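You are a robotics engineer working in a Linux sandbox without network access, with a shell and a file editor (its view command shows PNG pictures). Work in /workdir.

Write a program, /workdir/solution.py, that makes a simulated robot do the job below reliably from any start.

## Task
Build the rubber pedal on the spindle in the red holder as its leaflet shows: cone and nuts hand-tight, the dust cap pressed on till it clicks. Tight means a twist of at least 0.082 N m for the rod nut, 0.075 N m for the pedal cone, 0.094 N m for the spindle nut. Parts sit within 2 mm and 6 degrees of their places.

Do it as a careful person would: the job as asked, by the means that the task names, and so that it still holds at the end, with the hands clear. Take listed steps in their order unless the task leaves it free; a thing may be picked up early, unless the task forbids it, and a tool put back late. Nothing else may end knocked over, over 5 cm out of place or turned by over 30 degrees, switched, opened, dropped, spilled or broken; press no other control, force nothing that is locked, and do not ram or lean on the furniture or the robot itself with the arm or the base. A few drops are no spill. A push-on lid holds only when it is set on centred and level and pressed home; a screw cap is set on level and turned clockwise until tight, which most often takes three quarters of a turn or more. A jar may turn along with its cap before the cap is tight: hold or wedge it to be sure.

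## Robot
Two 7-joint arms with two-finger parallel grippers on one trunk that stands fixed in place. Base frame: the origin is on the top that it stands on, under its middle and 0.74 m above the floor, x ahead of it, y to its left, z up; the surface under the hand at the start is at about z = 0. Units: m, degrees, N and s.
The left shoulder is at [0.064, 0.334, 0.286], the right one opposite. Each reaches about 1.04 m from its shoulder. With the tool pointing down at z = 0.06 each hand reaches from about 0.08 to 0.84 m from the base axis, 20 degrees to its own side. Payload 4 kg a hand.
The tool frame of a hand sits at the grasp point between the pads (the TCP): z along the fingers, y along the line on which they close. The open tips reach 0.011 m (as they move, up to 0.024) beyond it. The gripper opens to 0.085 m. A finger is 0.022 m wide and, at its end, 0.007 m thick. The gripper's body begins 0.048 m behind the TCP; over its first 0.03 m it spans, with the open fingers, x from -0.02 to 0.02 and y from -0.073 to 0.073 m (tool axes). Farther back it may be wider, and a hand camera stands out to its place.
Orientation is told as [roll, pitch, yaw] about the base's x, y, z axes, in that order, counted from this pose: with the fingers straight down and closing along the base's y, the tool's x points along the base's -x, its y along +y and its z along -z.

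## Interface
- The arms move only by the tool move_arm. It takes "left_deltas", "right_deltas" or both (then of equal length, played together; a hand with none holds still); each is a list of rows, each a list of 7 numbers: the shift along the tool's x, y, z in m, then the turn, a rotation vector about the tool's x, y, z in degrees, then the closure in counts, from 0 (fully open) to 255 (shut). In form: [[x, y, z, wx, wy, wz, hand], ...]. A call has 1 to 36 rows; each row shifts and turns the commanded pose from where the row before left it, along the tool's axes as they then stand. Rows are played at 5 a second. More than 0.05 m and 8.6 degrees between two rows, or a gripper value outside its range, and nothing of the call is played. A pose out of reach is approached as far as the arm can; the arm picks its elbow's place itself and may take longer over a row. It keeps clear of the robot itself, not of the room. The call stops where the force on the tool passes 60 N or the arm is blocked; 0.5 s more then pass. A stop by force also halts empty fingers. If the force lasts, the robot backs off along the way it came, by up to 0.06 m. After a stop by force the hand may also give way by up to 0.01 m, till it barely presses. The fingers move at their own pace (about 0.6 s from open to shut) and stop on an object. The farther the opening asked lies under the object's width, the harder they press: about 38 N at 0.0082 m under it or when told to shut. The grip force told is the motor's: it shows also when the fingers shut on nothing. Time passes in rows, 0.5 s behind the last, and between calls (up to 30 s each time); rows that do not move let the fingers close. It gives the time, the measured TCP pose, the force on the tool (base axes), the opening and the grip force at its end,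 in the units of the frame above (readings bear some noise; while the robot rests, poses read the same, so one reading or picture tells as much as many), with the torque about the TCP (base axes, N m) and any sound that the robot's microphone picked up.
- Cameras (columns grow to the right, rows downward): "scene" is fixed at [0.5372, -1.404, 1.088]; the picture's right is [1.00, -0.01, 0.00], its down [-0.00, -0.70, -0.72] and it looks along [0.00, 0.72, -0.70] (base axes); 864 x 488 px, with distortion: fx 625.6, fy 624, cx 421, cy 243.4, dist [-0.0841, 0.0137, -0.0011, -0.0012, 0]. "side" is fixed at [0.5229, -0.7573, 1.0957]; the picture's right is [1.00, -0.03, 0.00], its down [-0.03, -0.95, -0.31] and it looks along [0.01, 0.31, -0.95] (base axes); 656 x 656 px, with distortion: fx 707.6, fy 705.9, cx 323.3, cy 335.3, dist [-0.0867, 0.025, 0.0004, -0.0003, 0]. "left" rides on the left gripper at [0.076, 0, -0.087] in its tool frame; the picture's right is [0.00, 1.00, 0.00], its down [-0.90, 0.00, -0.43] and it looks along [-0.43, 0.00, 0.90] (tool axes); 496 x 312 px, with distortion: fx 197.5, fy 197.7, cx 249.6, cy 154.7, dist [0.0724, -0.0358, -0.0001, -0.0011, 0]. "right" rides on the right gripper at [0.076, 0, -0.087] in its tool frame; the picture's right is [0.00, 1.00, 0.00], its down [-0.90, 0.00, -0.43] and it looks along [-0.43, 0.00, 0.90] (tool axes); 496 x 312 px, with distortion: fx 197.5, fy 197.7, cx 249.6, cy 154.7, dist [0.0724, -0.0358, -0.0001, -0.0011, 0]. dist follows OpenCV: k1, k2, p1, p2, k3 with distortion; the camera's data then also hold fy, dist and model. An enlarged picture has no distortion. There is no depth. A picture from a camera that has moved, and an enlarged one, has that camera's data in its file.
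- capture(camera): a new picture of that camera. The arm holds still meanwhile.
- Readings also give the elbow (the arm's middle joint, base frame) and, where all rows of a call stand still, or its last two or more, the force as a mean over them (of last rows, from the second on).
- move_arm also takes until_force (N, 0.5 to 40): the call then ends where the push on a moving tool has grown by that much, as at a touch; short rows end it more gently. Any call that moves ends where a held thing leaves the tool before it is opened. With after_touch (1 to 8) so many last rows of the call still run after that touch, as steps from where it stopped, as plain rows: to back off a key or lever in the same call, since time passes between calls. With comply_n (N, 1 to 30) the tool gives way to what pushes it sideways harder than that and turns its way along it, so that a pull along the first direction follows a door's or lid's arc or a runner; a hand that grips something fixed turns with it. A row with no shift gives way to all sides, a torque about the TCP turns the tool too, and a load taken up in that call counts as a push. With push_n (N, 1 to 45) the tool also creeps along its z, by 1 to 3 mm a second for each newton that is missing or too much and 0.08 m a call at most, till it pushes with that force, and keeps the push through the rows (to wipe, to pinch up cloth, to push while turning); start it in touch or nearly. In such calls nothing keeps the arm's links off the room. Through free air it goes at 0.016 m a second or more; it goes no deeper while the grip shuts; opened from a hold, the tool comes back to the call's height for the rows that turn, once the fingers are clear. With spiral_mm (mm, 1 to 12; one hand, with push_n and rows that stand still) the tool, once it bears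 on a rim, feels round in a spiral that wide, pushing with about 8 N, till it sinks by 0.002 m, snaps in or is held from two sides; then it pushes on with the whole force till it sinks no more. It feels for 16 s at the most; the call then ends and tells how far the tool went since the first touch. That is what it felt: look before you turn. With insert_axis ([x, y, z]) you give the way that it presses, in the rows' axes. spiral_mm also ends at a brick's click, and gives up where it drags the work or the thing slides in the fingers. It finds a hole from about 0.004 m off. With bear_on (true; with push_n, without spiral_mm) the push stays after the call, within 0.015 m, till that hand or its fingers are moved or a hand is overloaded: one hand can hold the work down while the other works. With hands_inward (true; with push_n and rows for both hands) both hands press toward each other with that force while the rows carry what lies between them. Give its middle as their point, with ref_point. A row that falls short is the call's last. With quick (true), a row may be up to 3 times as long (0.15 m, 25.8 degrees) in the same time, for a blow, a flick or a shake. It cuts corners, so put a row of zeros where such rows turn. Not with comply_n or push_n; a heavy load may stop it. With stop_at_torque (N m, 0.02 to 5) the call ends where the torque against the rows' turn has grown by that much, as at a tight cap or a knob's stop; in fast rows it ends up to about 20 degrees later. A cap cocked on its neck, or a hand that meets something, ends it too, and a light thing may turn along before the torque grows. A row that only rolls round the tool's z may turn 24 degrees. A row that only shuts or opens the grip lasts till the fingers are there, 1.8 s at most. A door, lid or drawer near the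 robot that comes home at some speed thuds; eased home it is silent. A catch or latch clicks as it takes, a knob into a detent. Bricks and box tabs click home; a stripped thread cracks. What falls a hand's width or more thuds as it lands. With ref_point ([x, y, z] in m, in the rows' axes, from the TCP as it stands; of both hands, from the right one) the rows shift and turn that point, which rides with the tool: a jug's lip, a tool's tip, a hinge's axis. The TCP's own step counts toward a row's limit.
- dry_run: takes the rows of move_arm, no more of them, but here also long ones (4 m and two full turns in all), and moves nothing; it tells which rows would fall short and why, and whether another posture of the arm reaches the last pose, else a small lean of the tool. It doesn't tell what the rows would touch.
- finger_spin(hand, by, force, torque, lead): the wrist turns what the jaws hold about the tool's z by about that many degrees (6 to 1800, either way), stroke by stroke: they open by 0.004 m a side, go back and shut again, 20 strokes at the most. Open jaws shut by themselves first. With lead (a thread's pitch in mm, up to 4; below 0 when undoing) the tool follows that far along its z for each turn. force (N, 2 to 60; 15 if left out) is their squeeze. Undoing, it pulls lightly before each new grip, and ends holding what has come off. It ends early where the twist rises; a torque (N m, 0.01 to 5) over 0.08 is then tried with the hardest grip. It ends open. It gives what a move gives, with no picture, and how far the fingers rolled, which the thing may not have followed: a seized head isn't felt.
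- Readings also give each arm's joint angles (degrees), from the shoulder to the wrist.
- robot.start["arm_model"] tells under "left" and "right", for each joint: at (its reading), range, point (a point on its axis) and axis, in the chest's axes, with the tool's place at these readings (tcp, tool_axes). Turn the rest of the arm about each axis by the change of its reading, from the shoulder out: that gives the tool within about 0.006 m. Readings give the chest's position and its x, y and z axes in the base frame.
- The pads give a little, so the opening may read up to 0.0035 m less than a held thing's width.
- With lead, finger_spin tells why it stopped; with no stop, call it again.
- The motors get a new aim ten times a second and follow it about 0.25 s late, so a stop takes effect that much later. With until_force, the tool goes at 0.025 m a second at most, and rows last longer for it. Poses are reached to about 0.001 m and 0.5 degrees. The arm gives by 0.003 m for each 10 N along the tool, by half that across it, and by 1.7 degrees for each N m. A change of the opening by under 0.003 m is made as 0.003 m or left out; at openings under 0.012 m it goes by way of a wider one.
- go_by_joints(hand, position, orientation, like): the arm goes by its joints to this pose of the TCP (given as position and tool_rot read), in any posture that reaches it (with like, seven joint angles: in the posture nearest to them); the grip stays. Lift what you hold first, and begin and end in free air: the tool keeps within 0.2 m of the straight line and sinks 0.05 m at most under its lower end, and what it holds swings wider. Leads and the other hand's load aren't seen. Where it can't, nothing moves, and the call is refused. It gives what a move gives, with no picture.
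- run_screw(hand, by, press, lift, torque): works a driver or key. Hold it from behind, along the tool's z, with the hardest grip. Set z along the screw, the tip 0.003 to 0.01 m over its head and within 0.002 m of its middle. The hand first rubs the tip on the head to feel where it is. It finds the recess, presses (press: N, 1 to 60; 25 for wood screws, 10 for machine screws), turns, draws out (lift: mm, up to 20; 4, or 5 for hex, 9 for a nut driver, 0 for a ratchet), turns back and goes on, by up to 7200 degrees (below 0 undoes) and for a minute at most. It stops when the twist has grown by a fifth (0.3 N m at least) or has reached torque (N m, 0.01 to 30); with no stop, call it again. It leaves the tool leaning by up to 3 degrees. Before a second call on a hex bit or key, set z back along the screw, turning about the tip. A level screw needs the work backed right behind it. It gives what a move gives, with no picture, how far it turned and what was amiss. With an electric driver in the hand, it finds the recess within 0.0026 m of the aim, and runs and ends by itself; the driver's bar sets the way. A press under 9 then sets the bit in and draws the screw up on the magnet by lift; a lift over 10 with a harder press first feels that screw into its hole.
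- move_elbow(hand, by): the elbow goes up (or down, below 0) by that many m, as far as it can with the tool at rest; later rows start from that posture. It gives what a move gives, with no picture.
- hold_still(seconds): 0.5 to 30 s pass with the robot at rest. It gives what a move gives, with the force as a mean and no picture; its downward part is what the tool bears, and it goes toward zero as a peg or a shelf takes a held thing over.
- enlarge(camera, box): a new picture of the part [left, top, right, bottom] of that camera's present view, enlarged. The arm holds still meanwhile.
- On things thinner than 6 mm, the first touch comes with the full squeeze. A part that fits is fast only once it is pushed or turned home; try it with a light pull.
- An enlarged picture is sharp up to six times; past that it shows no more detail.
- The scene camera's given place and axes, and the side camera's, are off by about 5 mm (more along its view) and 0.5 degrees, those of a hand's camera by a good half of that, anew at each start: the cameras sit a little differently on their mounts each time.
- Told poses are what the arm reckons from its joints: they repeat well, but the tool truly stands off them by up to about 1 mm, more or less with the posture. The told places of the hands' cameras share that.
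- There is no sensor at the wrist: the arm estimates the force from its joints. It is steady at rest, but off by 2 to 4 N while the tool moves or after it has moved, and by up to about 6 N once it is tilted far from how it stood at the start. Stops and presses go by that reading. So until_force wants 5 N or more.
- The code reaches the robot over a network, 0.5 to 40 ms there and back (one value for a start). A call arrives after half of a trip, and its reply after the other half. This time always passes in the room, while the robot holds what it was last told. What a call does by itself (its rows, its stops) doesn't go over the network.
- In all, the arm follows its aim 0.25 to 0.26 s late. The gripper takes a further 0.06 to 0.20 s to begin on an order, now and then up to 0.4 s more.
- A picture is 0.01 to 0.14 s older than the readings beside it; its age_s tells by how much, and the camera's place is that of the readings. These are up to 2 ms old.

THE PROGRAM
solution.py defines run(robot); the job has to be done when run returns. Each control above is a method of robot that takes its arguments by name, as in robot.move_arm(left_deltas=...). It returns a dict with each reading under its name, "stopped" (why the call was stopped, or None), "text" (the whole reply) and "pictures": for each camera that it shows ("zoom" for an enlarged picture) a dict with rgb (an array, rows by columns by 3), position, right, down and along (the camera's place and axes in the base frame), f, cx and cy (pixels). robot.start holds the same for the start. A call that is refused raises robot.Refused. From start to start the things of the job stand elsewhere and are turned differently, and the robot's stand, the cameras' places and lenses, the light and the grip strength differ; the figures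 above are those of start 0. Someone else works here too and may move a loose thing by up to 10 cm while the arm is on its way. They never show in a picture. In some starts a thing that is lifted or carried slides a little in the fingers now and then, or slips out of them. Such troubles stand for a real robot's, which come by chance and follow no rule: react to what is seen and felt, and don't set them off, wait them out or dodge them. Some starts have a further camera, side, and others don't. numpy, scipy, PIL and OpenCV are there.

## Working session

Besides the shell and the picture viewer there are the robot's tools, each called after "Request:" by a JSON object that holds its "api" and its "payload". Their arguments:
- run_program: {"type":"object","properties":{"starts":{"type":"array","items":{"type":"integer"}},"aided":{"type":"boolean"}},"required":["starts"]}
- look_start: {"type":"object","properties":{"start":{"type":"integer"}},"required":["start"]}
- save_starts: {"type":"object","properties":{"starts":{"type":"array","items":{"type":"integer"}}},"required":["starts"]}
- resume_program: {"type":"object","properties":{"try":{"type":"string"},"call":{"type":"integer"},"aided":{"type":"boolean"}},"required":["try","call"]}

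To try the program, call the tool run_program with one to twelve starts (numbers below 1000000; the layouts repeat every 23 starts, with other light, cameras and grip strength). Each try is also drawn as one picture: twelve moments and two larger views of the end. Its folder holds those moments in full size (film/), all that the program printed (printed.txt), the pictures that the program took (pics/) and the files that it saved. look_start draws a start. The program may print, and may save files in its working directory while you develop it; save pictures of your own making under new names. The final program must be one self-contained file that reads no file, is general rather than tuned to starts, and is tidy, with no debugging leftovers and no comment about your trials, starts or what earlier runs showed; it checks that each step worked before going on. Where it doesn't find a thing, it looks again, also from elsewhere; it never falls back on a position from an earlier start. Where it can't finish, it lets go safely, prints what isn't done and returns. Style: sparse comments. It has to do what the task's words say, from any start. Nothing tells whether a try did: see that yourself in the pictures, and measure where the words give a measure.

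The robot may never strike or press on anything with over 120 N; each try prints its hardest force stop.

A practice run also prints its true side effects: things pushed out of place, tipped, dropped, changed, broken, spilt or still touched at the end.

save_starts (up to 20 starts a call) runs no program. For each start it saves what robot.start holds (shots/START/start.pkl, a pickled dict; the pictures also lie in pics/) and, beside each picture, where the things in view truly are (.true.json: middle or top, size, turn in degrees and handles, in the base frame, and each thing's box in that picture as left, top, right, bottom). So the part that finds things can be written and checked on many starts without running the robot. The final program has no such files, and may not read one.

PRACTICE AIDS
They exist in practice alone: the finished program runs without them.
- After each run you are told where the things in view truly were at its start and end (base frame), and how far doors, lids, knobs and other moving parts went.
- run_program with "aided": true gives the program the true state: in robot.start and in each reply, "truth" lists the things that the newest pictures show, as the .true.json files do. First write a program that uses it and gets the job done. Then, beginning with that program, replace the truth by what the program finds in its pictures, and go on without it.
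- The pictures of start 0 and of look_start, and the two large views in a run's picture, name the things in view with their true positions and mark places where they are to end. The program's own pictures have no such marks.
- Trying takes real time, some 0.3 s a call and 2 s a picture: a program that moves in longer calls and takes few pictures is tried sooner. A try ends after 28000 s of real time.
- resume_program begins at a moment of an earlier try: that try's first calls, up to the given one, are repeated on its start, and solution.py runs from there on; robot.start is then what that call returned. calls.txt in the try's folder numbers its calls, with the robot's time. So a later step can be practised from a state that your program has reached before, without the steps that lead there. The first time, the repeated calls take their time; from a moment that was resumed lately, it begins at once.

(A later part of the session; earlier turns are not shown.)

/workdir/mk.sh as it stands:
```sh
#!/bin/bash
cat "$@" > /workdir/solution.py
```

```bash
cd /workdir; cat runs/004_start0/printed.txt | cut -c1-170
```

```text
go [0.36 0.1  0.45] err mm [-0.1  0.1  0. ] deg [-0.1 -0.1 -0. ] q [ 34.1   9.3  -4.   70.    0.6 100.4 142. ] F [-1.3  1.8 -1.2] None t 1.6
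go [ 0.4102 -0.474   0.3711] err mm [-0.1 -0.2 -0.1] deg [-0.06  0.21 -0.  ] q [ 14.9  10.4  46.2  86.   -7.3  86.9 -68.8] F [-1.3  0.3 -0.4] None t 4.3
go [ 0.4101 -0.4742  0.371 ] err mm [0.5 0.3 0.1] deg [-0.01 -0.32  0.  ] q [ 5.7  9.1 34.2 86.1 -5.2 86.2  8.6] F [-0.5 -0.6 -1.4] None t 7.0
go [ 0.66 -0.39  0.2 ] err mm [-0.4  0.  -1. ] deg [-0.16  0.23 -0.1 ] q [  6.1  46.4  27.1  59.3 -19.5  78.5   7.3] F [-0.9  0.1 -1.2] None t 9.3
[0, 0, 0] 1 0 moved [-0.3   0.05 -0.4 ] rot [-0.   0.1  0. ] abs [ 0.6593 -0.39    0.1994] [  6.2  46.2  27.1  59.5 -19.5  78.3   7.3] [-0.9  0.  -1.2] 10.0
[0, 0, 0] 1 0 moved [0. 0. 0.] rot [0. 0. 0.] abs [ 0.6593 -0.39    0.1994] [  6.2  46.2  27.1  59.5 -19.5  78.3   7.3] [-0.9  0.1 -1.2] 10.7
[0, 0, 0] 1 0 moved [ 0.  -0.   0.1] rot [0. 0. 0.] abs [ 0.6593 -0.39    0.1993] [  6.2  46.2  27.1  59.5 -19.5  78.3   7.3] [-0.9  0.1 -1.2] 11.5
[0.3, 0, 0] 1 0 moved [-0.   0.  -0.1] rot [0. 0. 0.] abs [ 0.6593 -0.39    0.1994] [  6.2  46.2  27.1  59.5 -19.5  78.3   7.3] [-0.9  0.1 -1.1] 12.2
[0.3, 0, 0] 1 0 moved [ 0.  -0.   0.1] rot [0. 0. 0.] abs [ 0.6593 -0.39    0.1993] [  6.2  46.2  27.1  59.5 -19.5  78.3   7.3] [-0.9  0.1 -1.2] 12.9
[0.3, 0, 0] 1 0 moved [ 0.94  0.14 -0.  ] rot [0. 0. 0.] abs [ 0.6602 -0.3903  0.1993] [  6.1  46.4  27.1  59.2 -19.5  78.5   7.3] [-1.5  0.3 -0.9] 13.6
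[0.3, 0, 0] 1 0 moved [-0.02 -0.1  -0.1 ] rot [0. 0. 0.] abs [ 0.6602 -0.3902  0.1994] [  6.1  46.4  27.1  59.2 -19.5  78.5   7.3] [-1.6  0.3 -0.9] 14.4
[0.3, 0, 0] 1 0 moved [ 0.1  -0.02 -0.  ] rot [0. 0. 0.] abs [ 0.6603 -0.3902  0.1994] [  6.1  46.4  27.1  59.2 -19.5  78.5   7.3] [-1.6  0.3 -0.9] 15.1
[0.3, 0, 0] 1 0 moved [ 0.79 -0.14  0.3 ] rot [0. 0. 0.] abs [ 0.6611 -0.3902  0.1991] [  6.1  46.5  27.1  58.9 -19.5  78.6   7.2] [-1.6  0.5 -1.2] 15.8
[0.3, 0, 0] 1 0 moved [-0.   0.  -0.2] rot [0. 0. 0.] abs [ 0.6611 -0.3902  0.1993] [  6.1  46.5  27.1  58.9 -19.5  78.6   7.2] [-1.6  0.5 -1.2] 16.5
[0.3, 0, 0] 1 0 moved [ 0.1  -0.02 -0.  ] rot [0. 0. 0.] abs [ 0.6612 -0.3902  0.1993] [  6.1  46.5  27.1  58.9 -19.5  78.6   7.2] [-1.6  0.5 -1.2] 17.3
[-0.3, 0, 0] 1 0 moved [-0.1   0.02  0.  ] rot [0. 0. 0.] abs [ 0.6611 -0.3902  0.1993] [  6.1  46.5  27.1  58.9 -19.5  78.6   7.2] [-1.6  0.6 -1.2] 18.0
[-0.3, 0, 0] 1 0 moved [0. 0. 0.] rot [0. 0. 0.] abs [ 0.6611 -0.3902  0.1993] [  6.1  46.5  27.1  58.9 -19.5  78.6   7.2] [-1.7  0.6 -1.2] 18.7
[-0.3, 0, 0] 1 0 moved [0. 0. 0.] rot [0. 0. 0.] abs [ 0.6611 -0.3902  0.1993] [  6.1  46.5  27.1  58.9 -19.5  78.6   7.2] [-1.6  0.6 -1.1] 19.4
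[-0.3, 0, 0] 1 0 moved [-0.97  0.27 -0.2 ] rot [0. 0. 0.] abs [ 0.6601 -0.3903  0.1995] [  6.1  46.3  27.1  59.3 -19.5  78.5   7.3] [-0.9  0.9 -0.9] 20.2
[-0.3, 0, 0] 1 0 moved [ 0.  -0.   0.1] rot [0. 0. 0.] abs [ 0.6601 -0.3903  0.1994] [  6.1  46.4  27.1  59.3 -19.5  78.5   7.3] [-0.9  0.9 -0.9] 20.9
[-0.3, 0, 0] 1 0 moved [ 0.  -0.   0.1] rot [0. 0. 0.] abs [ 0.6601 -0.3903  0.1993] [  6.1  46.4  27.1  59.3 -19.5  78.5   7.3] [-0.9  0.9 -0.9] 21.6
[-0.3, 0, 0] 1 0 moved [-0.79  0.14  0.  ] rot [0. 0. 0.] abs [ 0.6593 -0.3903  0.1993] [  6.2  46.2  27.1  59.6 -19.4  78.3   7.3] [-0.6  0.9 -1.1] 22.3
[-0.3, 0, 0] 1 0 moved [0. 0. 0.] rot [0. 0. 0.] abs [ 0.6593 -0.3903  0.1993] [  6.2  46.2  27.1  59.6 -19.4  78.3   7.3] [-0.6  0.9 -1. ] 23.1
[0, 0.3, 0] 1 0 moved [0.02 0.1  0.1 ] rot [0. 0. 0.] abs [ 0.6593 -0.3904  0.1992] [  6.2  46.2  27.1  59.6 -19.4  78.3   7.3] [-0.6  0.8 -1. ] 23.8
[0, 0.3, 0] 1 0 moved [-0.02 -0.1  -0.  ] rot [0. 0. 0.] abs [ 0.6593 -0.3903  0.1992] [  6.2  46.2  27.1  59.6 -19.4  78.3   7.3] [-0.6  0.9 -1. ] 24.5
[0, 0.3, 0] 1 0 moved [0.16 0.89 0.1 ] rot [0. 0. 0.] abs [ 0.6593 -0.3912  0.1991] [  6.   46.2  27.1  59.5 -19.4  78.3   7.4] [-1.   1.  -1.2] 25.2
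[0, 0.3, 0] 1 0 moved [-0.02 -0.1   0.1 ] rot [0. 0. 0.] abs [ 0.6593 -0.3911  0.199 ] [  6.1  46.2  27.1  59.5 -19.4  78.3   7.4] [-1.   1.1 -1.1] 26.0
[0, 0.3, 0] 1 0 moved [0. 0. 0.] rot [0. 0. 0.] abs [ 0.6593 -0.3911  0.199 ] [  6.1  46.2  27.1  59.5 -19.4  78.3   7.4] [-1.1  1.1 -1.2] 26.7
[0, 0.3, 0] 1 0 moved [0. 0. 0.] rot [0. 0. 0.] abs [ 0.6593 -0.3911  0.199 ] [  6.1  46.2  27.1  59.5 -19.4  78.3   7.4] [-1.   1.1 -1.1] 27.4
[0, -0.3, 0] 1 0 moved [0. 0. 0.] rot [0. 0. 0.] abs [ 0.6593 -0.3911  0.199 ] [  6.1  46.2  27.1  59.5 -19.4  78.3   7.4] [-1.1  1.  -1.2] 28.1
[0, -0.3, 0] 1 0 moved [0. 0. 0.] rot [0. 0. 0.] abs [ 0.6593 -0.3911  0.199 ] [  6.1  46.2  27.1  59.5 -19.4  78.3   7.4] [-1.   1.1 -1.1] 28.9
[0, -0.3, 0] 1 0 moved [0. 0. 0.] rot [0. 0. 0.] abs [ 0.6593 -0.3911  0.199 ] [  6.1  46.2  27.1  59.5 -19.4  78.3   7.4] [-1.   1.1 -1.1] 29.6
[0, -0.3, 0] 1 0 moved [-0.27 -0.97 -0.1 ] rot [0. 0. 0.] abs [ 0.6592 -0.3901  0.1991] [  6.2  46.2  27.1  59.6 -19.4  78.3   7.3] [-0.5  1.1 -0.8] 30.3
[0, -0.3, 0] 1 0 moved [ 0.02  0.1  -0.1 ] rot [0. 0. 0.] abs [ 0.6592 -0.3902  0.1992] [  6.2  46.2  27.1  59.6 -19.4  78.3   7.3] [-0.5  1.  -0.9] 31.0
[0, -0.3, 0] 1 0 moved [0. 0. 0.] rot [0. 0. 0.] abs [ 0.6592 -0.3902  0.1992] [  6.2  46.2  27.1  59.6 -19.4  78.3   7.3] [-0.5  1.  -0.8] 31.8
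[0, 0, 0.3] 1 0 moved [0. 0. 0.] rot [0. 0. 0.] abs [ 0.6592 -0.3902  0.1992] [  6.2  46.2  27.1  59.6 -19.4  78.3   7.3] [-0.5  1.  -0.8] 32.5
[0, 0, 0.3] 1 0 moved [0. 0. 0.] rot [0. 0. 0.] abs [ 0.6592 -0.3902  0.1992] [  6.2  46.2  27.1  59.6 -19.4  78.3   7.3] [-0.5  1.  -0.8] 33.2
[0, 0, 0.3] 1 0 moved [-0.1   0.01  0.9 ] rot [0. 0. 0.] abs [ 0.6591 -0.3902  0.1983] [  6.2  46.3  27.   59.7 -19.4  78.2   7.3] [-0.7  1.1 -0.7] 33.9
[0, 0, 0.3] 1 0 moved [ 0.  -0.   0.1] rot [0. 0. 0.] abs [ 0.6591 -0.3902  0.1982] [  6.2  46.3  27.   59.7 -19.4  78.1   7.3] [-0.7  1.  -0.6] 34.7
[0, 0, 0.3] 1 0 moved [-0.   0.  -0.1] rot [0. 0. 0.] abs [ 0.6591 -0.3902  0.1983] [  6.2  46.3  27.   59.7 -19.4  78.1   7.3] [-0.7  1.1 -0.7] 35.4
[0, 0, 0.3] 1 0 moved [0. 0. 0.] rot [0. 0. 0.] abs [ 0.6591 -0.3902  0.1983] [  6.2  46.3  27.   59.7 -19.4  78.1   7.3] [-0.7  1.  -0.6] 36.1
[0, 0, -0.3] 1 0 moved [0. 0. 0.] rot [0. 0. 0.] abs [ 0.6591 -0.3902  0.1983] [  6.2  46.3  27.   59.7 -19.4  78.1   7.3] [-0.7  1.1 -0.6] 36.8
[0, 0, -0.3] 1 0 moved [0. 0. 0.] rot [0. 0. 0.] abs [ 0.6591 -0.3902  0.1983] [  6.2  46.3  27.   59.7 -19.4  78.1   7.3] [-0.7  1.1 -0.6] 37.6
[0, 0, -0.3] 1 0 moved [0. 0. 0.] rot [0. 0. 0.] abs [ 0.6591 -0.3902  0.1983] [  6.2  46.3  27.   59.7 -19.4  78.1   7.3] [-0.7  1.1 -0.7] 38.3
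[0, 0, -0.3] 1 0 moved [-0.1   0.02 -0.3 ] rot [0. 0. 0.] abs [ 0.659  -0.3902  0.1986] [  6.2  46.2  27.   59.6 -19.4  78.2   7.3] [-0.6  1.  -1. ] 39.0
[0, 0, -0.3] 1 0 moved [ 0.1  -0.02 -0.4 ] rot [0. 0. 0.] abs [ 0.6591 -0.3902  0.199 ] [  6.2  46.2  27.   59.6 -19.4  78.3   7.3] [-0.5  0.9 -1.4] 39.7
[0, 0, -0.3] 1 0 moved [-0.08  0.12  0.1 ] rot [0. 0. 0.] abs [ 0.659  -0.3903  0.1989] [  6.1  46.2  27.   59.6 -19.4  78.3   7.3] [-0.5  0.9 -1.4] 40.5
[2, 0, 0] 1 0 moved [ 2.15 -0.49  0.29] rot [0. 0. 0.] abs [ 0.6612 -0.3902  0.1986] [  6.   46.5  27.   59.  -19.5  78.6   7.2] [-0.8  0.4 -1.2] 41.2
[2, 0, 0] 1 0 moved [ 2.28 -0.3  -1.31] rot [0. 0. 0.] abs [ 0.6635 -0.3903  0.1999] [  5.9  46.8  27.   58.2 -19.5  79.    7.1] [-1.1  0.  -0.7] 41.9
[2, 0, 0] 1 0 moved [1.75 0.7  0.3 ] rot [0. 0. 0.] abs [ 0.6651 -0.3913  0.1996] [  5.7  47.1  26.9  57.6 -19.6  79.3   7.1] [-1.4 -0.1 -0.6] 42.6
[2, 0, 0] 1 0 moved [ 1.79 -0.22  0.1 ] rot [0. 0. 0.] abs [ 0.6669 -0.3914  0.1995] [  5.6  47.4  26.9  57.  -19.6  79.6   7. ] [-1.3 -0.6 -0.4] 43.4
[-2, 0, 0] 1 0 moved [-1.77  0.32  0.1 ] rot [0. 0. 0.] abs [ 0.6651 -0.3914  0.1994] [  5.7  47.1  26.9  57.7 -19.5  79.2   7.1] [-0.5  0.2 -0.5] 44.1
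[-2, 0, 0] 1 0 moved [-2.24 -0.62  0.5 ] rot [0. 0. 0.] abs [ 0.663  -0.3904  0.1989] [  5.9  46.8  26.9  58.4 -19.5  78.8   7.1] [-0.6  0.2 -1.2] 44.8
[-2, 0, 0] 1 0 moved [-1.97  0.35 -0.5 ] rot [0. 0. 0.] abs [ 0.661  -0.3904  0.1994] [  6.   46.5  26.9  59.  -19.4  78.5   7.2] [-0.2 -0.2 -0.9] 45.5
[-2, 0, 0] 1 0 moved [-1.79  0.22 -0.2 ] rot [-0.   0.1  0. ] abs [ 0.6592 -0.3903  0.1996] [  6.1  46.1  26.9  59.6 -19.3  78.3   7.3] [ 0.1 -0.3 -0.2] 46.3
[0, 2, 0] 1 0 moved [0.13 1.3  0.  ] rot [ 0.  -0.1 -0. ] abs [ 0.6591 -0.3916  0.1996] [  6.   46.2  26.9  59.5 -19.3  78.3   7.4] [ 0.  -0.3 -0.3] 47.0
[0, 2, 0] 1 0 moved [0.35 1.97 0.31] rot [0. 0. 0.] abs [ 0.6591 -0.3936  0.1993] [  5.7  46.2  26.9  59.5 -19.3  78.3   7.6] [-0.5  0.3 -0.5] 47.7
[0, 2, 0] 1 0 moved [-0.35  2.6   0.31] rot [0. 0. 0.] abs [ 0.6583 -0.3961  0.199 ] [  5.5  46.2  26.9  59.6 -19.3  78.2   7.8] [-1.1  0.7 -0.7] 48.4
[0, 2, 0] 1 0 moved [-0.55  2.03  0.01] rot [0. 0. 0.] abs [ 0.6574 -0.398   0.199 ] [  5.4  46.1  26.8  59.8 -19.3  78.1   8. ] [-0.7  0.6 -1.6] 49.3
[0, -2, 0] 1 0 moved [ 0.19 -1.76  0.09] rot [0. 0. 0.] abs [ 0.6579 -0.3963  0.1989] [  5.5  46.1  26.8  59.8 -19.2  78.1   7.9] [-0.7  0.5 -1.5] 50.0
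[0, -2, 0] 1 0 moved [ 0.37 -2.5  -0.21] rot [0. 0. 0.] abs [ 0.6587 -0.3939  0.1991] [  5.7  46.2  26.8  59.6 -19.2  78.2   7.6] [ 0.2 -0.8 -1.4] 50.8
[0, -2, 0] 1 0 moved [-0.45 -1.95  0.19] rot [0. 0. 0.] abs [ 0.6586 -0.3919  0.1989] [  5.9  46.1  26.8  59.7 -19.2  78.2   7.4] [-0.1 -0.9 -1.1] 51.5
[0, -2, 0] 1 0 moved [ 0.09 -2.35 -0.01] rot [0. 0. 0.] abs [ 0.6591 -0.3896  0.1989] [  6.1  46.2  26.8  59.5 -19.2  78.3   7.1] [-0.2  0.  -0.9] 52.2
[0, 0, 10] 4 0 moved [0.35 0.11 9.2 ] rot [0. 0. 0.] abs [ 0.6594 -0.3898  0.1897] [  6.1  46.6  26.6  60.5 -19.3  76.9   7.3] [-0.5  1.4 -1.1] 53.5
[0, 0, 10] 4 0 moved [ 0.03  0.06 10.  ] rot [0. 0. 0.] abs [ 0.6594 -0.3899  0.1797] [  6.1  47.1  26.4  61.5 -19.5  75.5   7.5] [-0.1  0.5 -0.8] 54.9
[0, 0, 10] 4 0 moved [-0.38  0.03 10.1 ] rot [0. 0. 0.] abs [ 0.659  -0.3899  0.1696] [  6.8  47.7  27.7  62.7 -20.7  74.3   8.4] [0.3 0.8 0.1] 56.2
[0, 0, 10] 4 0 moved [-0.14  0.19 11.3 ] rot [ 0.  -0.1 -0. ] abs [ 0.6588 -0.3901  0.1583] [  6.8  48.3  27.4  63.7 -20.9  72.8   8.6] [-0.6 -1.3  0.4] 57.5
[0, 0, -10] 4 0 moved [  0.12  -0.19 -11.3 ] rot [-0.   0.1  0. ] abs [ 0.659  -0.3899  0.1696] [  6.8  47.6  27.5  62.8 -20.6  74.1   8.4] [ 0.1 -0.9 -1.7] 58.8
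[0, 0, -10] 4 0 moved [  0.3    0.08 -10.2 ] rot [-0.   0.1  0. ] abs [ 0.6593 -0.39    0.1798] [  6.7  47.1  27.6  61.7 -20.3  75.6   8.1] [ 0.3 -0.8 -2.7] 60.2
[0, 0, -10] 4 0 moved [-0.43 -0.09 -9.6 ] rot [0. 0. 0.] abs [ 0.6589 -0.3898  0.1894] [  6.6  46.6  27.6  60.8 -20.1  76.9   7.8] [ 0.7 -2.  -2.4] 61.5
[0, 0, -10] 4 0 moved [  0.63   0.13 -10.9 ] rot [ 0.1 -0.  -0. ] abs [ 0.6595 -0.39    0.2003] [  6.4  46.2  27.7  59.5 -19.9  78.4   7.5] [-1.1 -1.7 -1.8] 62.8
[0, 0, 20] 1 3 moved [-0.97  0.24 20.9 ] rot [-0.1 -0.1 -0. ] abs [ 0.6585 -0.3901  0.1794] [  6.5  47.1  27.3  61.9 -20.1  75.4   8. ] [ 1.3 -0.6 -0.2] 64.1
[0, 0, 20] 1 3 moved [ 0.13 -0.09 20.1 ] rot [0. 0. 0.] abs [ 0.6586 -0.3901  0.1593] [  6.5  48.1  26.8  63.7 -20.4  72.6   8.3] [1.  0.7 0.6] 65.5
[0, 0, -20] 1 3 moved [  0.6   -0.35 -20.1 ] rot [0. 0. 0.] abs [ 0.6593 -0.3898  0.1794] [  6.4  47.1  26.9  61.7 -19.9  75.5   7.8] [ 0.3  0.2 -0.4] 66.8
[0, 0, -20] 1 3 moved [ -0.14   0.6  -20.  ] rot [0. 0. 0.] abs [ 0.6591 -0.3903  0.1994] [  6.1  46.2  27.   59.6 -19.4  78.3   7.3] [ 1.6  0.  -1.3] 68.1
```

```bash
cd /workdir; cat > exp/base.py <<'E'
import numpy as np, cv2, time, pickle
from scipy.spatial.transform import Rotation as Rot
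np.set_printoptions(suppress=True,precision=4,linewidth=200)
R0=np.diag([-1.,1.,-1.])
def rot_of(rpy): return Rot.from_euler('xyz',rpy,degrees=True).as_matrix()@R0
def hand_rot(heading,tilt=0.,roll=0.):
    return Rot.from_euler('z',heading+180,degrees=True).as_matrix()@R0@Rot.from_euler('y',tilt,degrees=True).as_matrix()@Rot.from_euler('x',roll,degrees=True).as_matrix()
CAM=np.array([0.076,0,-0.087])
VIEWS=[]
class Arm:
    def __init__(s,robot,side):
        s.r=robot; s.side=side; s.grip=0; s.take(robot.start); s.sync()
    def sync(s): s.cp=s.p.copy(); s.cR=s.R.copy()
    def take(s,r):
        s.last=r; k=s.side
        if k+'_position' in r:
            s.p=np.array(r[k+'_position'],float); s.R=rot_of(r[k+'_tool_rot']); s.q=np.array(r[k+'_joint angles'])
            s.F=np.array(r[k+'_ft_force']); s.T=np.array(r[k+'_wrist_torque']); s.gap=r[k+'_finger_gap']; s.gf=r[k+'_grasp_force']
        return r
    def rows(s,p,R,step=0.04,turn=8.):
        p0=s.cp; Ra=s.cR
        rv=Rot.from_matrix(Ra.T@R).as_rotvec(degrees=True); d=np.asarray(p)-p0
        n=int(max(1,np.ceil(np.linalg.norm(d)/step),np.ceil(np.linalg.norm(rv)/turn)))
        out=[]; dR=Rot.from_rotvec(rv/n,degrees=True).as_matrix()
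        for i in range(n):
            out.append([*map(float,Ra.T@d/n),*map(float,rv/n),s.grip]); Ra=Ra@dR
        s.cp=np.array(p,float); s.cR=R
        return out
    def play(s,rows,**kw):
        for i in range(0,len(rows),36):
            r=s.take(s.r.move_arm(**{s.side+'_deltas':rows[i:i+36]},**kw))
            if r['stopped']: print('STOP',r['stopped']); s.sync(); break
        return r
    def go(s,p,R=None,step=0.04,v=False,**kw):
        R=s.cR if R is None else R
        r=s.play(s.rows(p,R,step),**kw)
        if v or np.linalg.norm(s.p-p)>0.002: print('go',np.round(p,4),'err mm',np.round((s.p-p)*1e3,2),'deg',np.round(Rot.from_matrix(s.R@R.T).as_rotvec(degrees=True),2),'q',s.q,'F',s.F,'t',r['time_s'])
        return r
    def set(s,g,n=1):
        s.grip=g; return s.play([[0,0,0,0,0,0,g]]*n)
    def zoom(s,X,z=6,label='',tool=False):
        c=s.r.start['pictures'][s.side]
        d=(np.asarray(X) if tool else s.R.T@(np.asarray(X)-s.p))-CAM
        a=np.radians(25.5); Rc=np.array([[0,1,0],[-np.cos(a),0,-np.sin(a)],[-np.sin(a),0,np.cos(a)]])
        d=Rc@d; x=d[:2]/d[2]; r2=x@x; k=c['dist']; x=x*(1+k[0]*r2+k[1]*r2*r2)
        u=c['f']*x[0]+c['cx']; v=c['f']*x[1]+c['cy']; w=248/z; h=156/z
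        u=np.clip(u,w,496-w); v=np.clip(v,h,312-h)
        r=s.r.enlarge(camera=s.side,box=[float(u-w),float(v-h),float(u+w),float(v+h)])
        d=dict(r['pictures']['zoom']); d.update(label=label,p=s.p.copy(),R=s.R.copy(),gap=s.gap,q=s.q.copy(),side=s.side,X=np.array(X)); VIEWS.append(d)
        return d
def dump(): pickle.dump(VIEWS,open('views.pkl','wb'))
def fingers(A):
    for g in (0,255):
        A.set(g); A.set(g)
        y=A.gap/2+0.003; zt=0.011 if g==0 else 0.024
        for sy in ((-1,1) if g==0 else (0,)):
            A.zoom([0.011,sy*y,zt-0.019],4,f'finger{g}_{sy}',tool=True)
    A.set(0)
E
cat > exp/e3.py <<'E'
def run(robot):
    A=Arm(robot,'right'); L=Arm(robot,'left')
    T=robot.start['truth']
    L.go(np.array([0.36,0.10,0.45]))
    A.go(A.p,hand_rot(180+80)); A.go(np.array([0.6,-0.45,0.3]),hand_rot(-20))
    fingers(A)
    H=np.array([0.659,-0.388,0])
    for hd in (-140,-95,-50,-5,40,85):
        for tilt,h in ((0,0.17),(30,0.2)):
            R=hand_rot(hd,tilt); p=H+[0,0,h]-R@CAM*[1,1,0]*(0.5 if tilt==0 else 1)
            if hd>0 and tilt==0: p=H+[0,0,h+0.05]-R@CAM*[1,1,0]
            A.go(p,R)
            A.zoom(H+[0,0,0.02],3,'holder'); A.zoom(H+[0,0,0.13],6,'tip')
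    T=list(T)+[dict(name='cap',centre=[0.583,-0.318,0.012],foot_top_z=[0,0.025])]
    for t in T:
        X=np.array(t['centre']); X[2]=t['foot_top_z'][1]
        far=np.hypot(X[0]-0.064,X[1]+0.334)>0.66
        A.go([*A.cp[:2],0.18])
        for hd,tilt,off in ((-20,35,0),(-60,35,0.07),(-100,30 ,0.05)):
            if far: hd=-20+(hd+20)/2; tilt=45
            R=hand_rot(hd,tilt); p=X-R@CAM*[1,1,0]+R[:,1]*(off if t['name']!='x' else 0); p[2]=0.155
            A.go(p,R)
            A.zoom(np.array(t['centre']) if off else X,6 if X[2]<0.03 and 'plate' not in t['name'] else 4.5,t['name'])
    dump()
E
./mk.sh exp/base.py exp/e3.py
```

```text
(no output)
```

Request:
{"api": "run_program", "payload": {"starts": [0], "aided": true}}

```text
start 0: the program ran to its end; ended at 143 s after 166 calls; force stops 1, the hardest at 60 N; side effects: none; picture: runs/005_start0/film.png
truly, at the start (base frame, m): dust seal middle [0.404, -0.333, 0.021], turned -36.0 degrees; pedal ball race middle [0.438, -0.358, 0.021], turned -36.0 degrees; inner plate middle [0.521, -0.26, 0.043], turned -55.0 degrees; pedal barrel middle [0.567, -0.233, 0.033], turned -3.0 degrees; tread block middle [0.587, -0.174, 0.033], turned 4.0 degrees; tread block middle [0.635, -0.262, 0.033], turned 73.0 degrees; pedal reflector middle [0.748, -0.331, 0.031], turned -46.0 degrees; pedal reflector middle [0.783, -0.366, 0.031], turned -46.0 degrees; outer plate middle [0.863, -0.455, 0.014], turned -45.0 degrees; race cup middle [0.703, -0.356, 0.005], turned -46.0 degrees; pedal ball race middle [0.472, -0.382, 0.021], turned -36.0 degrees; brass washer middle [0.506, -0.407, 0.02], turned -36.0 degrees; rod nut middle [0.488, -0.534, 0.004], turned 63.0 degrees; rod nut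 middle [0.842, -0.503, 0.004], turned 98.0 degrees; pedal cone middle [0.836, -0.632, 0.007], turned -120.0 degrees; spindle nut middle [0.74, -0.51, 0.004], turned -163.0 degrees
truly, at the end (base frame, m): dust seal middle [0.404, -0.333, 0.021], turned -36.0 degrees; pedal ball race middle [0.438, -0.358, 0.021], turned -36.0 degrees; inner plate middle [0.521, -0.26, 0.043], turned -55.0 degrees; pedal barrel middle [0.567, -0.233, 0.033], turned -3.0 degrees; tread block middle [0.587, -0.174, 0.033], turned 4.0 degrees; tread block middle [0.635, -0.262, 0.033], turned 73.0 degrees; pedal reflector middle [0.748, -0.331, 0.031], turned -46.0 degrees; pedal reflector middle [0.783, -0.366, 0.031], turned -46.0 degrees; outer plate middle [0.863, -0.455, 0.014], turned -45.0 degrees; race cup middle [0.703, -0.356, 0.005], turned -46.0 degrees; pedal ball race middle [0.472, -0.382, 0.021], turned -36.0 degrees; brass washer middle [0.506, -0.407, 0.02], turned -36.0 degrees; rod nut middle [0.488, -0.534, 0.004], turned 63.0 degrees; rod nut middle [0.842, -0.503, 0.004], turned 98.0 degrees; pedal cone middle [0.836, -0.632, 0.007], turned -120.0 degrees; spindle nut middle [0.74, -0.51, 0.004], turned -163.0 degrees
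 83.5] F [ 0.8 -0.7 -2.1] t 121.5
go [ 0.8493 -0.5057  0.155 ] err mm [-700.11  390.66   44.  ] deg [  -4.55    6.2  -167.47] q [ -9.9  39.7 -55.7 118.4  -8.8  66.6 132.1] F [ 0.4 -2.  -2. ] t 124.4
go [ 0.803  -0.5616  0.155 ] err mm [-619.76  511.42   46.  ] deg [  -4.45    5.84 -167.39] q [-10.3  39.6 -53.9 117.3 -18.1  57.4 123.9] F [-1.7 -2.2 -3.1] t 125.5
go [ 0.8026 -0.5347  0.155 ] err mm [-613.99  458.14   43.4 ] deg [  -4.03    5.99 -167.48] q [-25.4  33.6 -55.3 130.  -29.1  47.2 127.5] F [-0.5  0.  -0.6] t 126.9
go [ 0.8026 -0.5347  0.18  ] err mm [-612.59  456.24   44.  ] deg [  -4.17    5.7  -167.56] q [-28.2  29.5 -57.4 127.9 -29.9  53.  125.7] F [ 0.1 -1.2 -1.7] t 127.7
go [ 0.8433 -0.6347  0.155 ] err mm [-715.71  646.86   52.6 ] deg [  -4.44    5.98 -167.53] q [ 10.   44.2 -55.3 106.8 -12.5  62.5 119.4] F [-1.8 -2.3 -1.6] t 129.6
go [ 0.797  -0.6906  0.155 ] err mm [-635.36  766.92   55.8 ] deg [  -4.72    5.69 -167.57] q [  9.7  43.2 -52.6 106.3 -21.2  52.1 111.9] F [-1.7 -2.2 -0.8] t 130.8
go [ 0.7966 -0.6637  0.155 ] err mm [-629.09  714.34   53.1 ] deg [  -4.51    6.19 -167.74] q [ -3.6  37.8 -58.5 122.8 -33.8  34.7 113. ] F [-0.8 -0.6 -0.8] t 131.9
go [ 0.7966 -0.6637  0.18  ] err mm [-627.49  712.54   53.5 ] deg [  -4.26    6.02 -167.82] q [ -5.7  33.7 -60.  121.  -34.1  39.5 110.5] F [ 0.3 -0.3 -1.4] t 132.7
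go [ 0.7473 -0.5127  0.155 ] err mm [-499.81  426.06   39.3 ] deg [  -4.49    6.51 -167.78] q [ -6.2  48.4 -52.5  99.7  -2.8  77.8 129.5] F [-0.7 -1.7 -2.1] t 134.4
go [ 0.701  -0.5686  0.155 ] err mm [-419.56  546.42   41.8 ] deg [  -4.5     5.78 -167.62] q [ -5.9  48.  -50.4  98.3 -11.4  68.1 119.3] F [-1.3 -2.2 -2. ] t 135.5
go [ 0.7006 -0.5417  0.155 ] err mm [-414.19  493.24   39.5 ] deg [  -4.43    6.25 -167.81] q [-18.1  41.8 -49.9 112.2 -21.5  54.7 119.6] F [-0.3 -0.9 -0.7] t 136.7
go [ 0.7006 -0.5417  0.18  ] err mm [-412.59  492.14   39.6 ] deg [  -4.18    6.06 -167.7 ] q [-19.3  38.9 -51.3 110.5 -22.2  58.6 118. ] F [-1.7 -1.7 -0.9] t 137.4
go [ 0.5714 -0.3138  0.155 ] err mm [-111.19   70.77   16.6 ] deg [  -4.61    6.35 -167.88] q [-15.9  57.1 -45.2  68.6  14.5  99.9 146.5] F [-2.4 -1.7 -1.2] t 139.3
go [ 0.5162 -0.3423  0.155 ] err mm [ -7.9 139.6  15.8] deg [  -4.52    6.17 -167.44] q [-21.3  54.9 -40.8  71.6  -1.4  84.3 120.9] F [-1.1 -1.4 -1.1] t 141.1
go [ 0.5376 -0.2873  0.155 ] err mm [-38.64  26.14  13.4 ] deg [  -4.51    5.86 -167.64] q [-35.2  39.8 -35.8  96.4 -13.1  57.9 103.8] F [ 0.7 -0.6 -2.3] t 143.1
```

```bash
cd /workdir; head -24 runs/005_start0/printed.txt | cut -c1-200
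```

```text
go [ 0.6761 -0.3737  0.2   ] err mm [ 1.9   2.75 -7.7 ] deg [ 4.6  -6.06  0.08] q [   4.    71.3   18.3    7.8   -1.7  118.  -136.1] F [-0.8 -1.   0.5] t 18.1
go [ 0.6623 -0.3501  0.17  ] err mm [ 4.89  5.24 -6.7 ] deg [ 4.68 -6.12 -0.16] q [ -4.4  42.9  -0.6  70.3  -5.4  61.  -88.7] F [-0.2 -0.5 -0.7] t 20.3
go [ 0.6609 -0.3658  0.2   ] err mm [ 1.45  2.57 -9.2 ] deg [ 4.74 -6.17  0.09] q [  16.9   45.8   15.7   65.5   15.1   70.  -107.5] F [ 0.1 -0.7 -1.4] t 21.8
go [ 0.6346 -0.3589  0.17  ] err mm [  4.63   4.29 -10.5 ] deg [ 4.64 -6.16  0.03] q [-11.3  40.3 -10.9  77.3   2.4  57.  -47.8] F [ 1.7 -0.1 -0.7] t 23.8
go [ 0.6447 -0.3709  0.2   ] err mm [  1.55   2.2  -12.  ] deg [ 5.09 -5.93 -0.12] q [ 14.1  30.8  10.9  97.5  28.6  32.1 -79.9] F [-1.2  0.3 -2.9] t 25.2
go [ 0.6211 -0.3847  0.17  ] err mm [  4.56   4.99 -14.7 ] deg [ 4.8  -5.93  0.35] q [-25.3  42.9 -31.3  79.1  18.6  57.8 -11.6] F [ 0.4  1.4 -0.1] t 27.1
go [ 0.6368 -0.3861  0.2   ] err mm [  1.73   2.25 -13.9 ] deg [ 4.56 -5.96  0.16] q [-29.7  29.4 -29.1 109.4  42.5  11.3 -37.5] F [ 0.2 -0.1 -1.6] t 28.6
go [ 0.6008 -0.4369  0.22  ] err mm [  0.12   0.85 -21.6 ] deg [ 4.59 -6.07  0.17] q [-44.   47.4 -59.   78.2  37.4  69.5  25.4] F [ 2.  -0.6 -0.3] t 30.6
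go [ 0.6419 -0.4023  0.2   ] err mm [  2.1    2.75 -14.8 ] deg [ 4.71 -6.1  -0.02] q [-60.2  55.3 -69.1  94.4  35.3  35.6  31. ] F [ 1.2  1.1 -0.5] t 32.1
go [ 0.6524 -0.4637  0.22  ] err mm [  0.32   1.01 -19.  ] deg [ 4.91 -6.02  0.24] q [-41.5  57.2 -67.   63.3  47.4  80.1  71.7] F [-0.4 -0.2 -0.7] t 34.2
go [ 0.6571 -0.4102  0.2   ] err mm [  2.45   2.63 -12.7 ] deg [ 4.57 -6.24  0.08] q [-49.4  70.5 -78.8  60.8  34.2  77.2  81.1] F [-0.7  0.  -1. ] t 35.5
go [ 0.6571 -0.4102  0.18  ] err mm [  4.05   4.33 -13.4 ] deg [ 4.47 -6.16  0.14] q [-49.4  71.9 -77.7  61.9  34.9  75.2  81.5] F [-0.2  0.9 -0.4] t 36.5
go [ 0.3924 -0.3288  0.155 ] err mm [ 78.91 -16.13 -21.9 ] deg [ 2.46 -5.69 28.56] q [-47.5  29.  -42.4 145.   -3.8 -24.6  27. ] F [ 1.   0.6 -2.3] t 39.6
go [ 0.3372 -0.3573  0.155 ] err mm [134.   10.6 -21.6] deg [ 0.49 -6.22 67.81] q [-49.3  29.7 -45.6 144.8  -9.9 -24.5  32.1] F [ 1.5  1.2 -1.9] t 40.3
go [ 0.3586 -0.3023  0.155 ] err mm [111.76 -43.16 -21.7 ] deg [ -5.58 -10.24 106.58] q [-49.5  29.8 -47.1 144.7 -14.4 -24.4  34.9] F [ 1.2  0.9 -2.1] t 41.0
go [ 0.3586 -0.3023  0.18  ] err mm [107.06 -45.16 -21.8 ] deg [ -5.64 -10.18 106.62] q [-55.2  24.  -51.4 143.5 -13.1 -17.1  32.6] F [-0.1  1.3 -1.3] t 41.8
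go [ 0.4264 -0.3538  0.155 ] err mm [ 71.81  87.87 -11.4 ] deg [ -5.84 -10.81 106.62] q [-60.5  59.5 -72.4 110.6  25.1  37.   76.8] F [ 0.2 -0.5 -1.7] t 44.5
go [ 0.3712 -0.3823  0.155 ] err mm [170.8  71.5  -7.2] deg [ -5.73 -10.45 106.51] q [-62.2  47.6 -60.9 122.9  14.8   5.   54.3] F [ 0.6  0.6 -0.9] t 46.3
go [ 0.3926 -0.3273  0.155 ] err mm [ 90.46  21.04 -16.1 ] deg [ -6.06 -10.58 106.81] q [-36.7  27.5 -42.7 143.7 -19.9 -26.2  31.5] F [ 1.1  1.4 -1.4] t 48.0
go [ 0.3926 -0.3273  0.18  ] err mm [ 86.96  19.54 -16.4 ] deg [ -6.16 -10.46 106.99] q [-40.7  21.3 -45.2 142.3 -19.3 -18.5  30. ] F [-0.7  0.9 -3. ] t 48.8
go [ 0.5094 -0.2558  0.155 ] err mm [-127.79   40.77  -26.5 ] deg [ -6.1  -10.78 107.01] q [-63.3  52.7 -72.1 134.3  31.1  17.7  66.2] F [ 0.6 -0.2 -0.3] t 51.5
go [ 0.4542 -0.2843  0.155 ] err mm [-31.7  27.8 -22.7] deg [ -5.9  -10.35 109.7 ] q [-65.2  46.  -65.2 145.1  -9.5 -12.9  78.9] F [ 0.1  1.4 -3.2] t 53.6
go [ 0.4756 -0.2293  0.155 ] err mm [-52.94 -26.96 -22.4 ] deg [-13.35 -15.05 149.22] q [-66.1  47.8 -67.6 145.  -20.  -13.6  89.5] F [ 0.4  0.8 -2.8] t 54.5
go [ 0.4756 -0.2293  0.18  ] err mm [-58.14 -30.96 -23.2 ] deg [-13.4  -14.88 149.17] q [-71.3  42.4 -71.8 144.2 -20.9  -7.   87.7] F [-0.4  0.8 -2.1] t 55.2
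```

View /workdir/runs/005_start0/film.png

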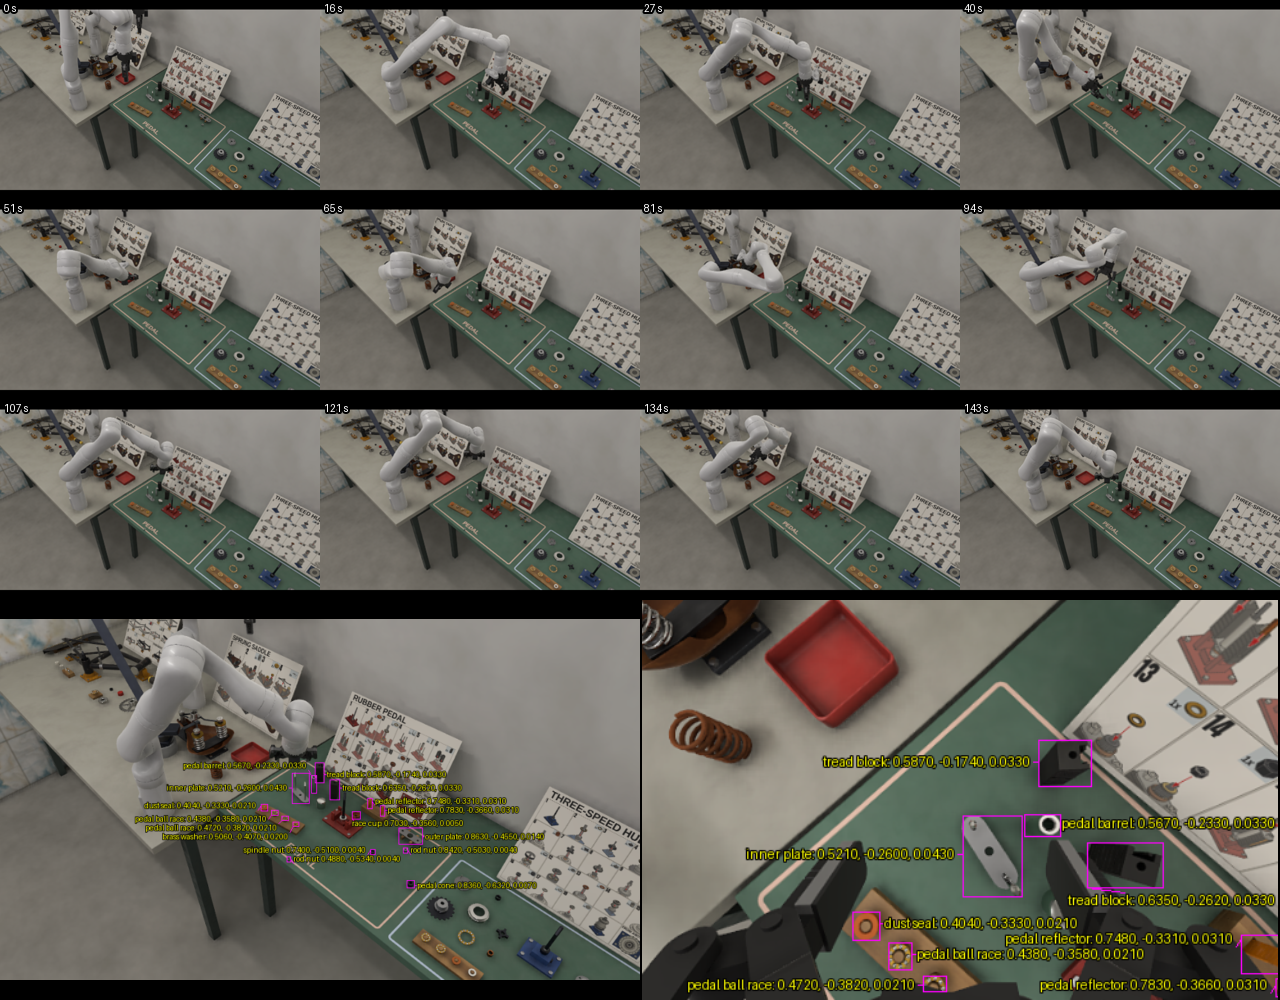

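```bash
cd /workdir; cat > exp/base.py <<'E'
import numpy as np, cv2, time, pickle
from scipy.spatial.transform import Rotation as Rot
np.set_printoptions(suppress=True,precision=4,linewidth=200)
R0=np.diag([-1.,1.,-1.])
def rot_of(rpy): return Rot.from_euler('xyz',rpy,degrees=True).as_matrix()@R0
def hand_rot(heading,tilt=0.,roll=0.):
    return Rot.from_euler('z',heading+180,degrees=True).as_matrix()@R0@Rot.from_euler('YX',[tilt,roll],degrees=True).as_matrix()
def angles_of(R):
    a=Rot.from_matrix(R@np.diag([1.,-1,-1])).as_euler('ZYX',degrees=True)
    return np.array([a[0],-a[1],a[2]])
CAM=np.array([0.076,0,-0.087]); SH=np.array([0.062,-0.335,0.286])
def posture(p,R):
    W=p-0.3095*R[:,2]; d=W-SH; L=np.linalg.norm(d); u=d/L
    n=np.cross([0,0,1],u); n/=np.linalg.norm(n); up=np.cross(u,n)
    a,b=0.4208,0.3143; x=np.clip((L*L+a*a-b*b)/(2*L),-a,a); E=SH+x*u+np.sqrt(a*a-x*x)*up
    f=(W-E)/np.linalg.norm(W-E); n6=np.cross(f,R[:,2]); s=np.linalg.norm(n6); n6/=s
    q6=np.degrees(np.arctan2(s,f@R[:,2])); q5=np.degrees(np.arctan2(np.cross(n,n6)@f,n@n6)); q7=np.degrees(np.arctan2(np.cross(n6,-R[:,1])@R[:,2],-n6@R[:,1]))
    return L,-q5,q6,-q7,E[2]
def ok(p,R):
    L,q5,q6,q7,_=posture(p,R); return 0.27<L<0.725 and 15<q6<110 and abs(q7)<165
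VIEWS=[]
class Arm:
    def __init__(s,robot,side):
        s.r=robot; s.side=side; s.grip=0; s.take(robot.start); s.sync()
    def sync(s):
        s.cp=s.p.copy(); s.cR=s.R.copy(); s.ca=angles_of(s.R)
        if s.side=='right':
            az=np.degrees(np.arctan2(s.p[1]-SH[1],s.p[0]-SH[0])); g=az+s.q[6]-s.q[4]*0
            s.ca[0]=g+(s.ca[0]-g+180)%360-180
    def take(s,r):
        s.last=r; k=s.side
        if k+'_position' in r:
            s.p=np.array(r[k+'_position'],float); s.R=rot_of(r[k+'_tool_rot']); s.q=np.array(r[k+'_joint angles']); s.el=np.array(r[k+'_elbow'])
            s.F=np.array(r[k+'_ft_force']); s.T=np.array(r[k+'_wrist_torque']); s.gap=r[k+'_finger_gap']; s.gf=r[k+'_grasp_force']
        return r
    def rows(s,p,a,step=0.04,turn=8.):
        d=np.asarray(p)-s.cp; da=np.asarray(a,float)-s.ca
        n=int(max(1,np.ceil(np.linalg.norm(d)/step),np.ceil(np.linalg.norm(da)/turn)))
        out=[]; Ra=s.cR
        for i in range(1,n+1):
            Rb=hand_rot(*(s.ca+da*i/n))
            out.append([*map(float,Ra.T@d/n),*map(float,Rot.from_matrix(Ra.T@Rb).as_rotvec(degrees=True)),s.grip]); Ra=Rb
        s.cp=np.array(p,float); s.cR=Ra; s.ca=np.array(a,float)
        return out
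    def play(s,rows,**kw):
        for i in range(0,len(rows),36):
            r=s.take(s.r.move_arm(**{s.side+'_deltas':rows[i:i+36]},**kw))
            if r['stopped']: print('STOP',r['stopped']); s.sync(); break
        return r
    def go(s,p,a=None,step=0.04,v=False,**kw):
        a=s.ca if a is None else np.array((list(a)+[0,0])[:3],float)
        r=s.play(s.rows(p,a,step),**kw)
        bad=np.linalg.norm(s.p-p)>0.002 or Rot.from_matrix(s.R@s.cR.T).magnitude()>0.015
        if v or bad: print('go',np.round(p,4),a,'err mm',np.round((s.p-p)*1e3,2),'deg',np.round(Rot.from_matrix(s.R@s.cR.T).as_rotvec(degrees=True),2),'q',s.q,'F',s.F,'t',r['time_s'],np.round(posture(s.p,s.R),2),s.el[2],[r[k] for k in r if 'short' in k])
        if bad: s.sync()
        elif s.side=='right' and not kw and s.p[2]>0.14 and posture(s.p,s.R)[4]-s.el[2]>0.03:
            e=s.el[2]; s.take(s.r.move_elbow(hand=s.side,by=0.3))
            if v: print('elbow',e,s.el[2],s.q,s.p-p)
        return r
    def set(s,g,n=1):
        s.grip=g; return s.play([[0,0,0,0,0,0,g]]*n)
    def zoom(s,X,z=6,label='',tool=False):
        c=s.r.start['pictures'].get(s.side) or dict(f=197.5,cx=249.6,cy=154.7,dist=[0.0724,-0.0358])
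        d=(np.asarray(X) if tool else s.R.T@(np.asarray(X)-s.p))-CAM
        a=np.radians(25.5); Rc=np.array([[0,1,0],[-np.cos(a),0,-np.sin(a)],[-np.sin(a),0,np.cos(a)]])
        d=Rc@d; x=d[:2]/d[2]; r2=x@x; k=c['dist']; x=x*(1+k[0]*r2+k[1]*r2*r2)
        u=c['f']*x[0]+c['cx']; v=c['f']*x[1]+c['cy']; w=248/z; h=156/z
        u=np.clip(u,w,496-w); v=np.clip(v,h,312-h)
        r=s.r.enlarge(camera=s.side,box=[float(u-w),float(v-h),float(u+w),float(v+h)])
        d=dict(r['pictures']['zoom']); d.update(label=label,p=s.p.copy(),R=s.R.copy(),gap=s.gap,q=s.q.copy(),side=s.side,X=np.array(X)); VIEWS.append(d)
        return d
def fixed(robot,cam,X,half,A=None,label='',c=None):
    c=c or robot.start['pictures'][cam]; d=np.array([c['right'],c['down'],c['along']])@(np.asarray(X)-c['position']); x=d[:2]/d[2]; r2=x@x; k=c['dist']; x=x*(1+k[0]*r2+k[1]*r2*r2)
    H,W=c['rgb'].shape[:2]; h=max(half*c['f']/d[2],H/12); w=h*W/H
    u=np.clip(c['f']*x[0]+c['cx'],w,W-w); v=np.clip(c['f']*x[1]+c['cy'],h,H-h)
    d=dict(robot.enlarge(camera=cam,box=[float(u-w),float(v-h),float(u+w),float(v+h)])['pictures']['zoom']); d.update(label=label,side=cam)
    if A: d.update(p=A.p.copy(),R=A.R.copy(),gap=A.gap)
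    VIEWS.append(d); return d
def dump(): pickle.dump(VIEWS,open('views.pkl','wb'))
def fingers(A):
    for g in (0,255):
        A.set(g); A.set(g)
        y=A.gap/2+0.003; zt=0.011 if g==0 else 0.024
        for sy in ((-1,1) if g==0 else (0,)):
            A.zoom([0.011,sy*y,zt-0.019],4,f'finger{g}_{sy}',tool=True)
    A.set(0)
E
cat > exp/e3.py <<'E'
def run(robot):
    A=Arm(robot,'right'); L=Arm(robot,'left')
    T=robot.start['truth']
    L.go(np.array([0.36,0.10,0.45]))
    print(A.ca)
    A.go(np.array([0.6,-0.45,0.3]),[-20],v=True)
    fingers(A)
    H=np.array([0.659,-0.388,0])
    for hd in (-110,-65,-20,25,70):
        for tilt,h in ((0,0.17),(30,0.2)):
            R=hand_rot(hd,tilt); p=H+[0,0,h]-R@CAM*[1,1,0]*(0.5 if tilt==0 else 1)
            if hd>0 and tilt==0: p=H+[0,0,h+0.05]-R@CAM*[1,1,0]
            if not ok(p,R): print('skip',hd,tilt); continue
            A.go(p,[hd,tilt],v=hd in (-110,70))
            A.zoom(H+[0,0,0.02],3,'holder'); A.zoom(H+[0,0,0.13],6,'tip')
    T=list(T)+[dict(name='cap',centre=[0.583,-0.318,0.012],foot_top_z=[0,0.025])]
    for t in T:
        X=np.array(t['centre']); X[2]=t['foot_top_z'][1]
        far=np.hypot(X[0]-0.064,X[1]+0.334)>0.66
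        for off in ((0,0),(-0.08,-0.03),(0.02,-0.08)):
            for tilt in ((45,55) if far else (0,20,30)):
                R=hand_rot(-20,tilt); p=X-R@CAM*[1,1,0]+[*off,0]; p[2]=0.16
                if ok(p,R): break
            else: print('skip',t['name']); continue
            A.go(p,[-20,tilt])
            A.zoom(np.array(t['centre']) if off[0] else X,6 if X[2]<0.03 and 'plate' not in t['name'] else 4.5,t['name'])
    for hd in (-90,0,90):
        A.go(np.array([0.55,-0.6,0.2]),[hd,0])
        for g in (0,180):
            A.set(g); fixed(robot,'scene',A.p+[0,0,0.08],0.13,A,'hand')
    dump()
E
./mk.sh exp/base.py exp/e3.py
```

```text
(no output)
```

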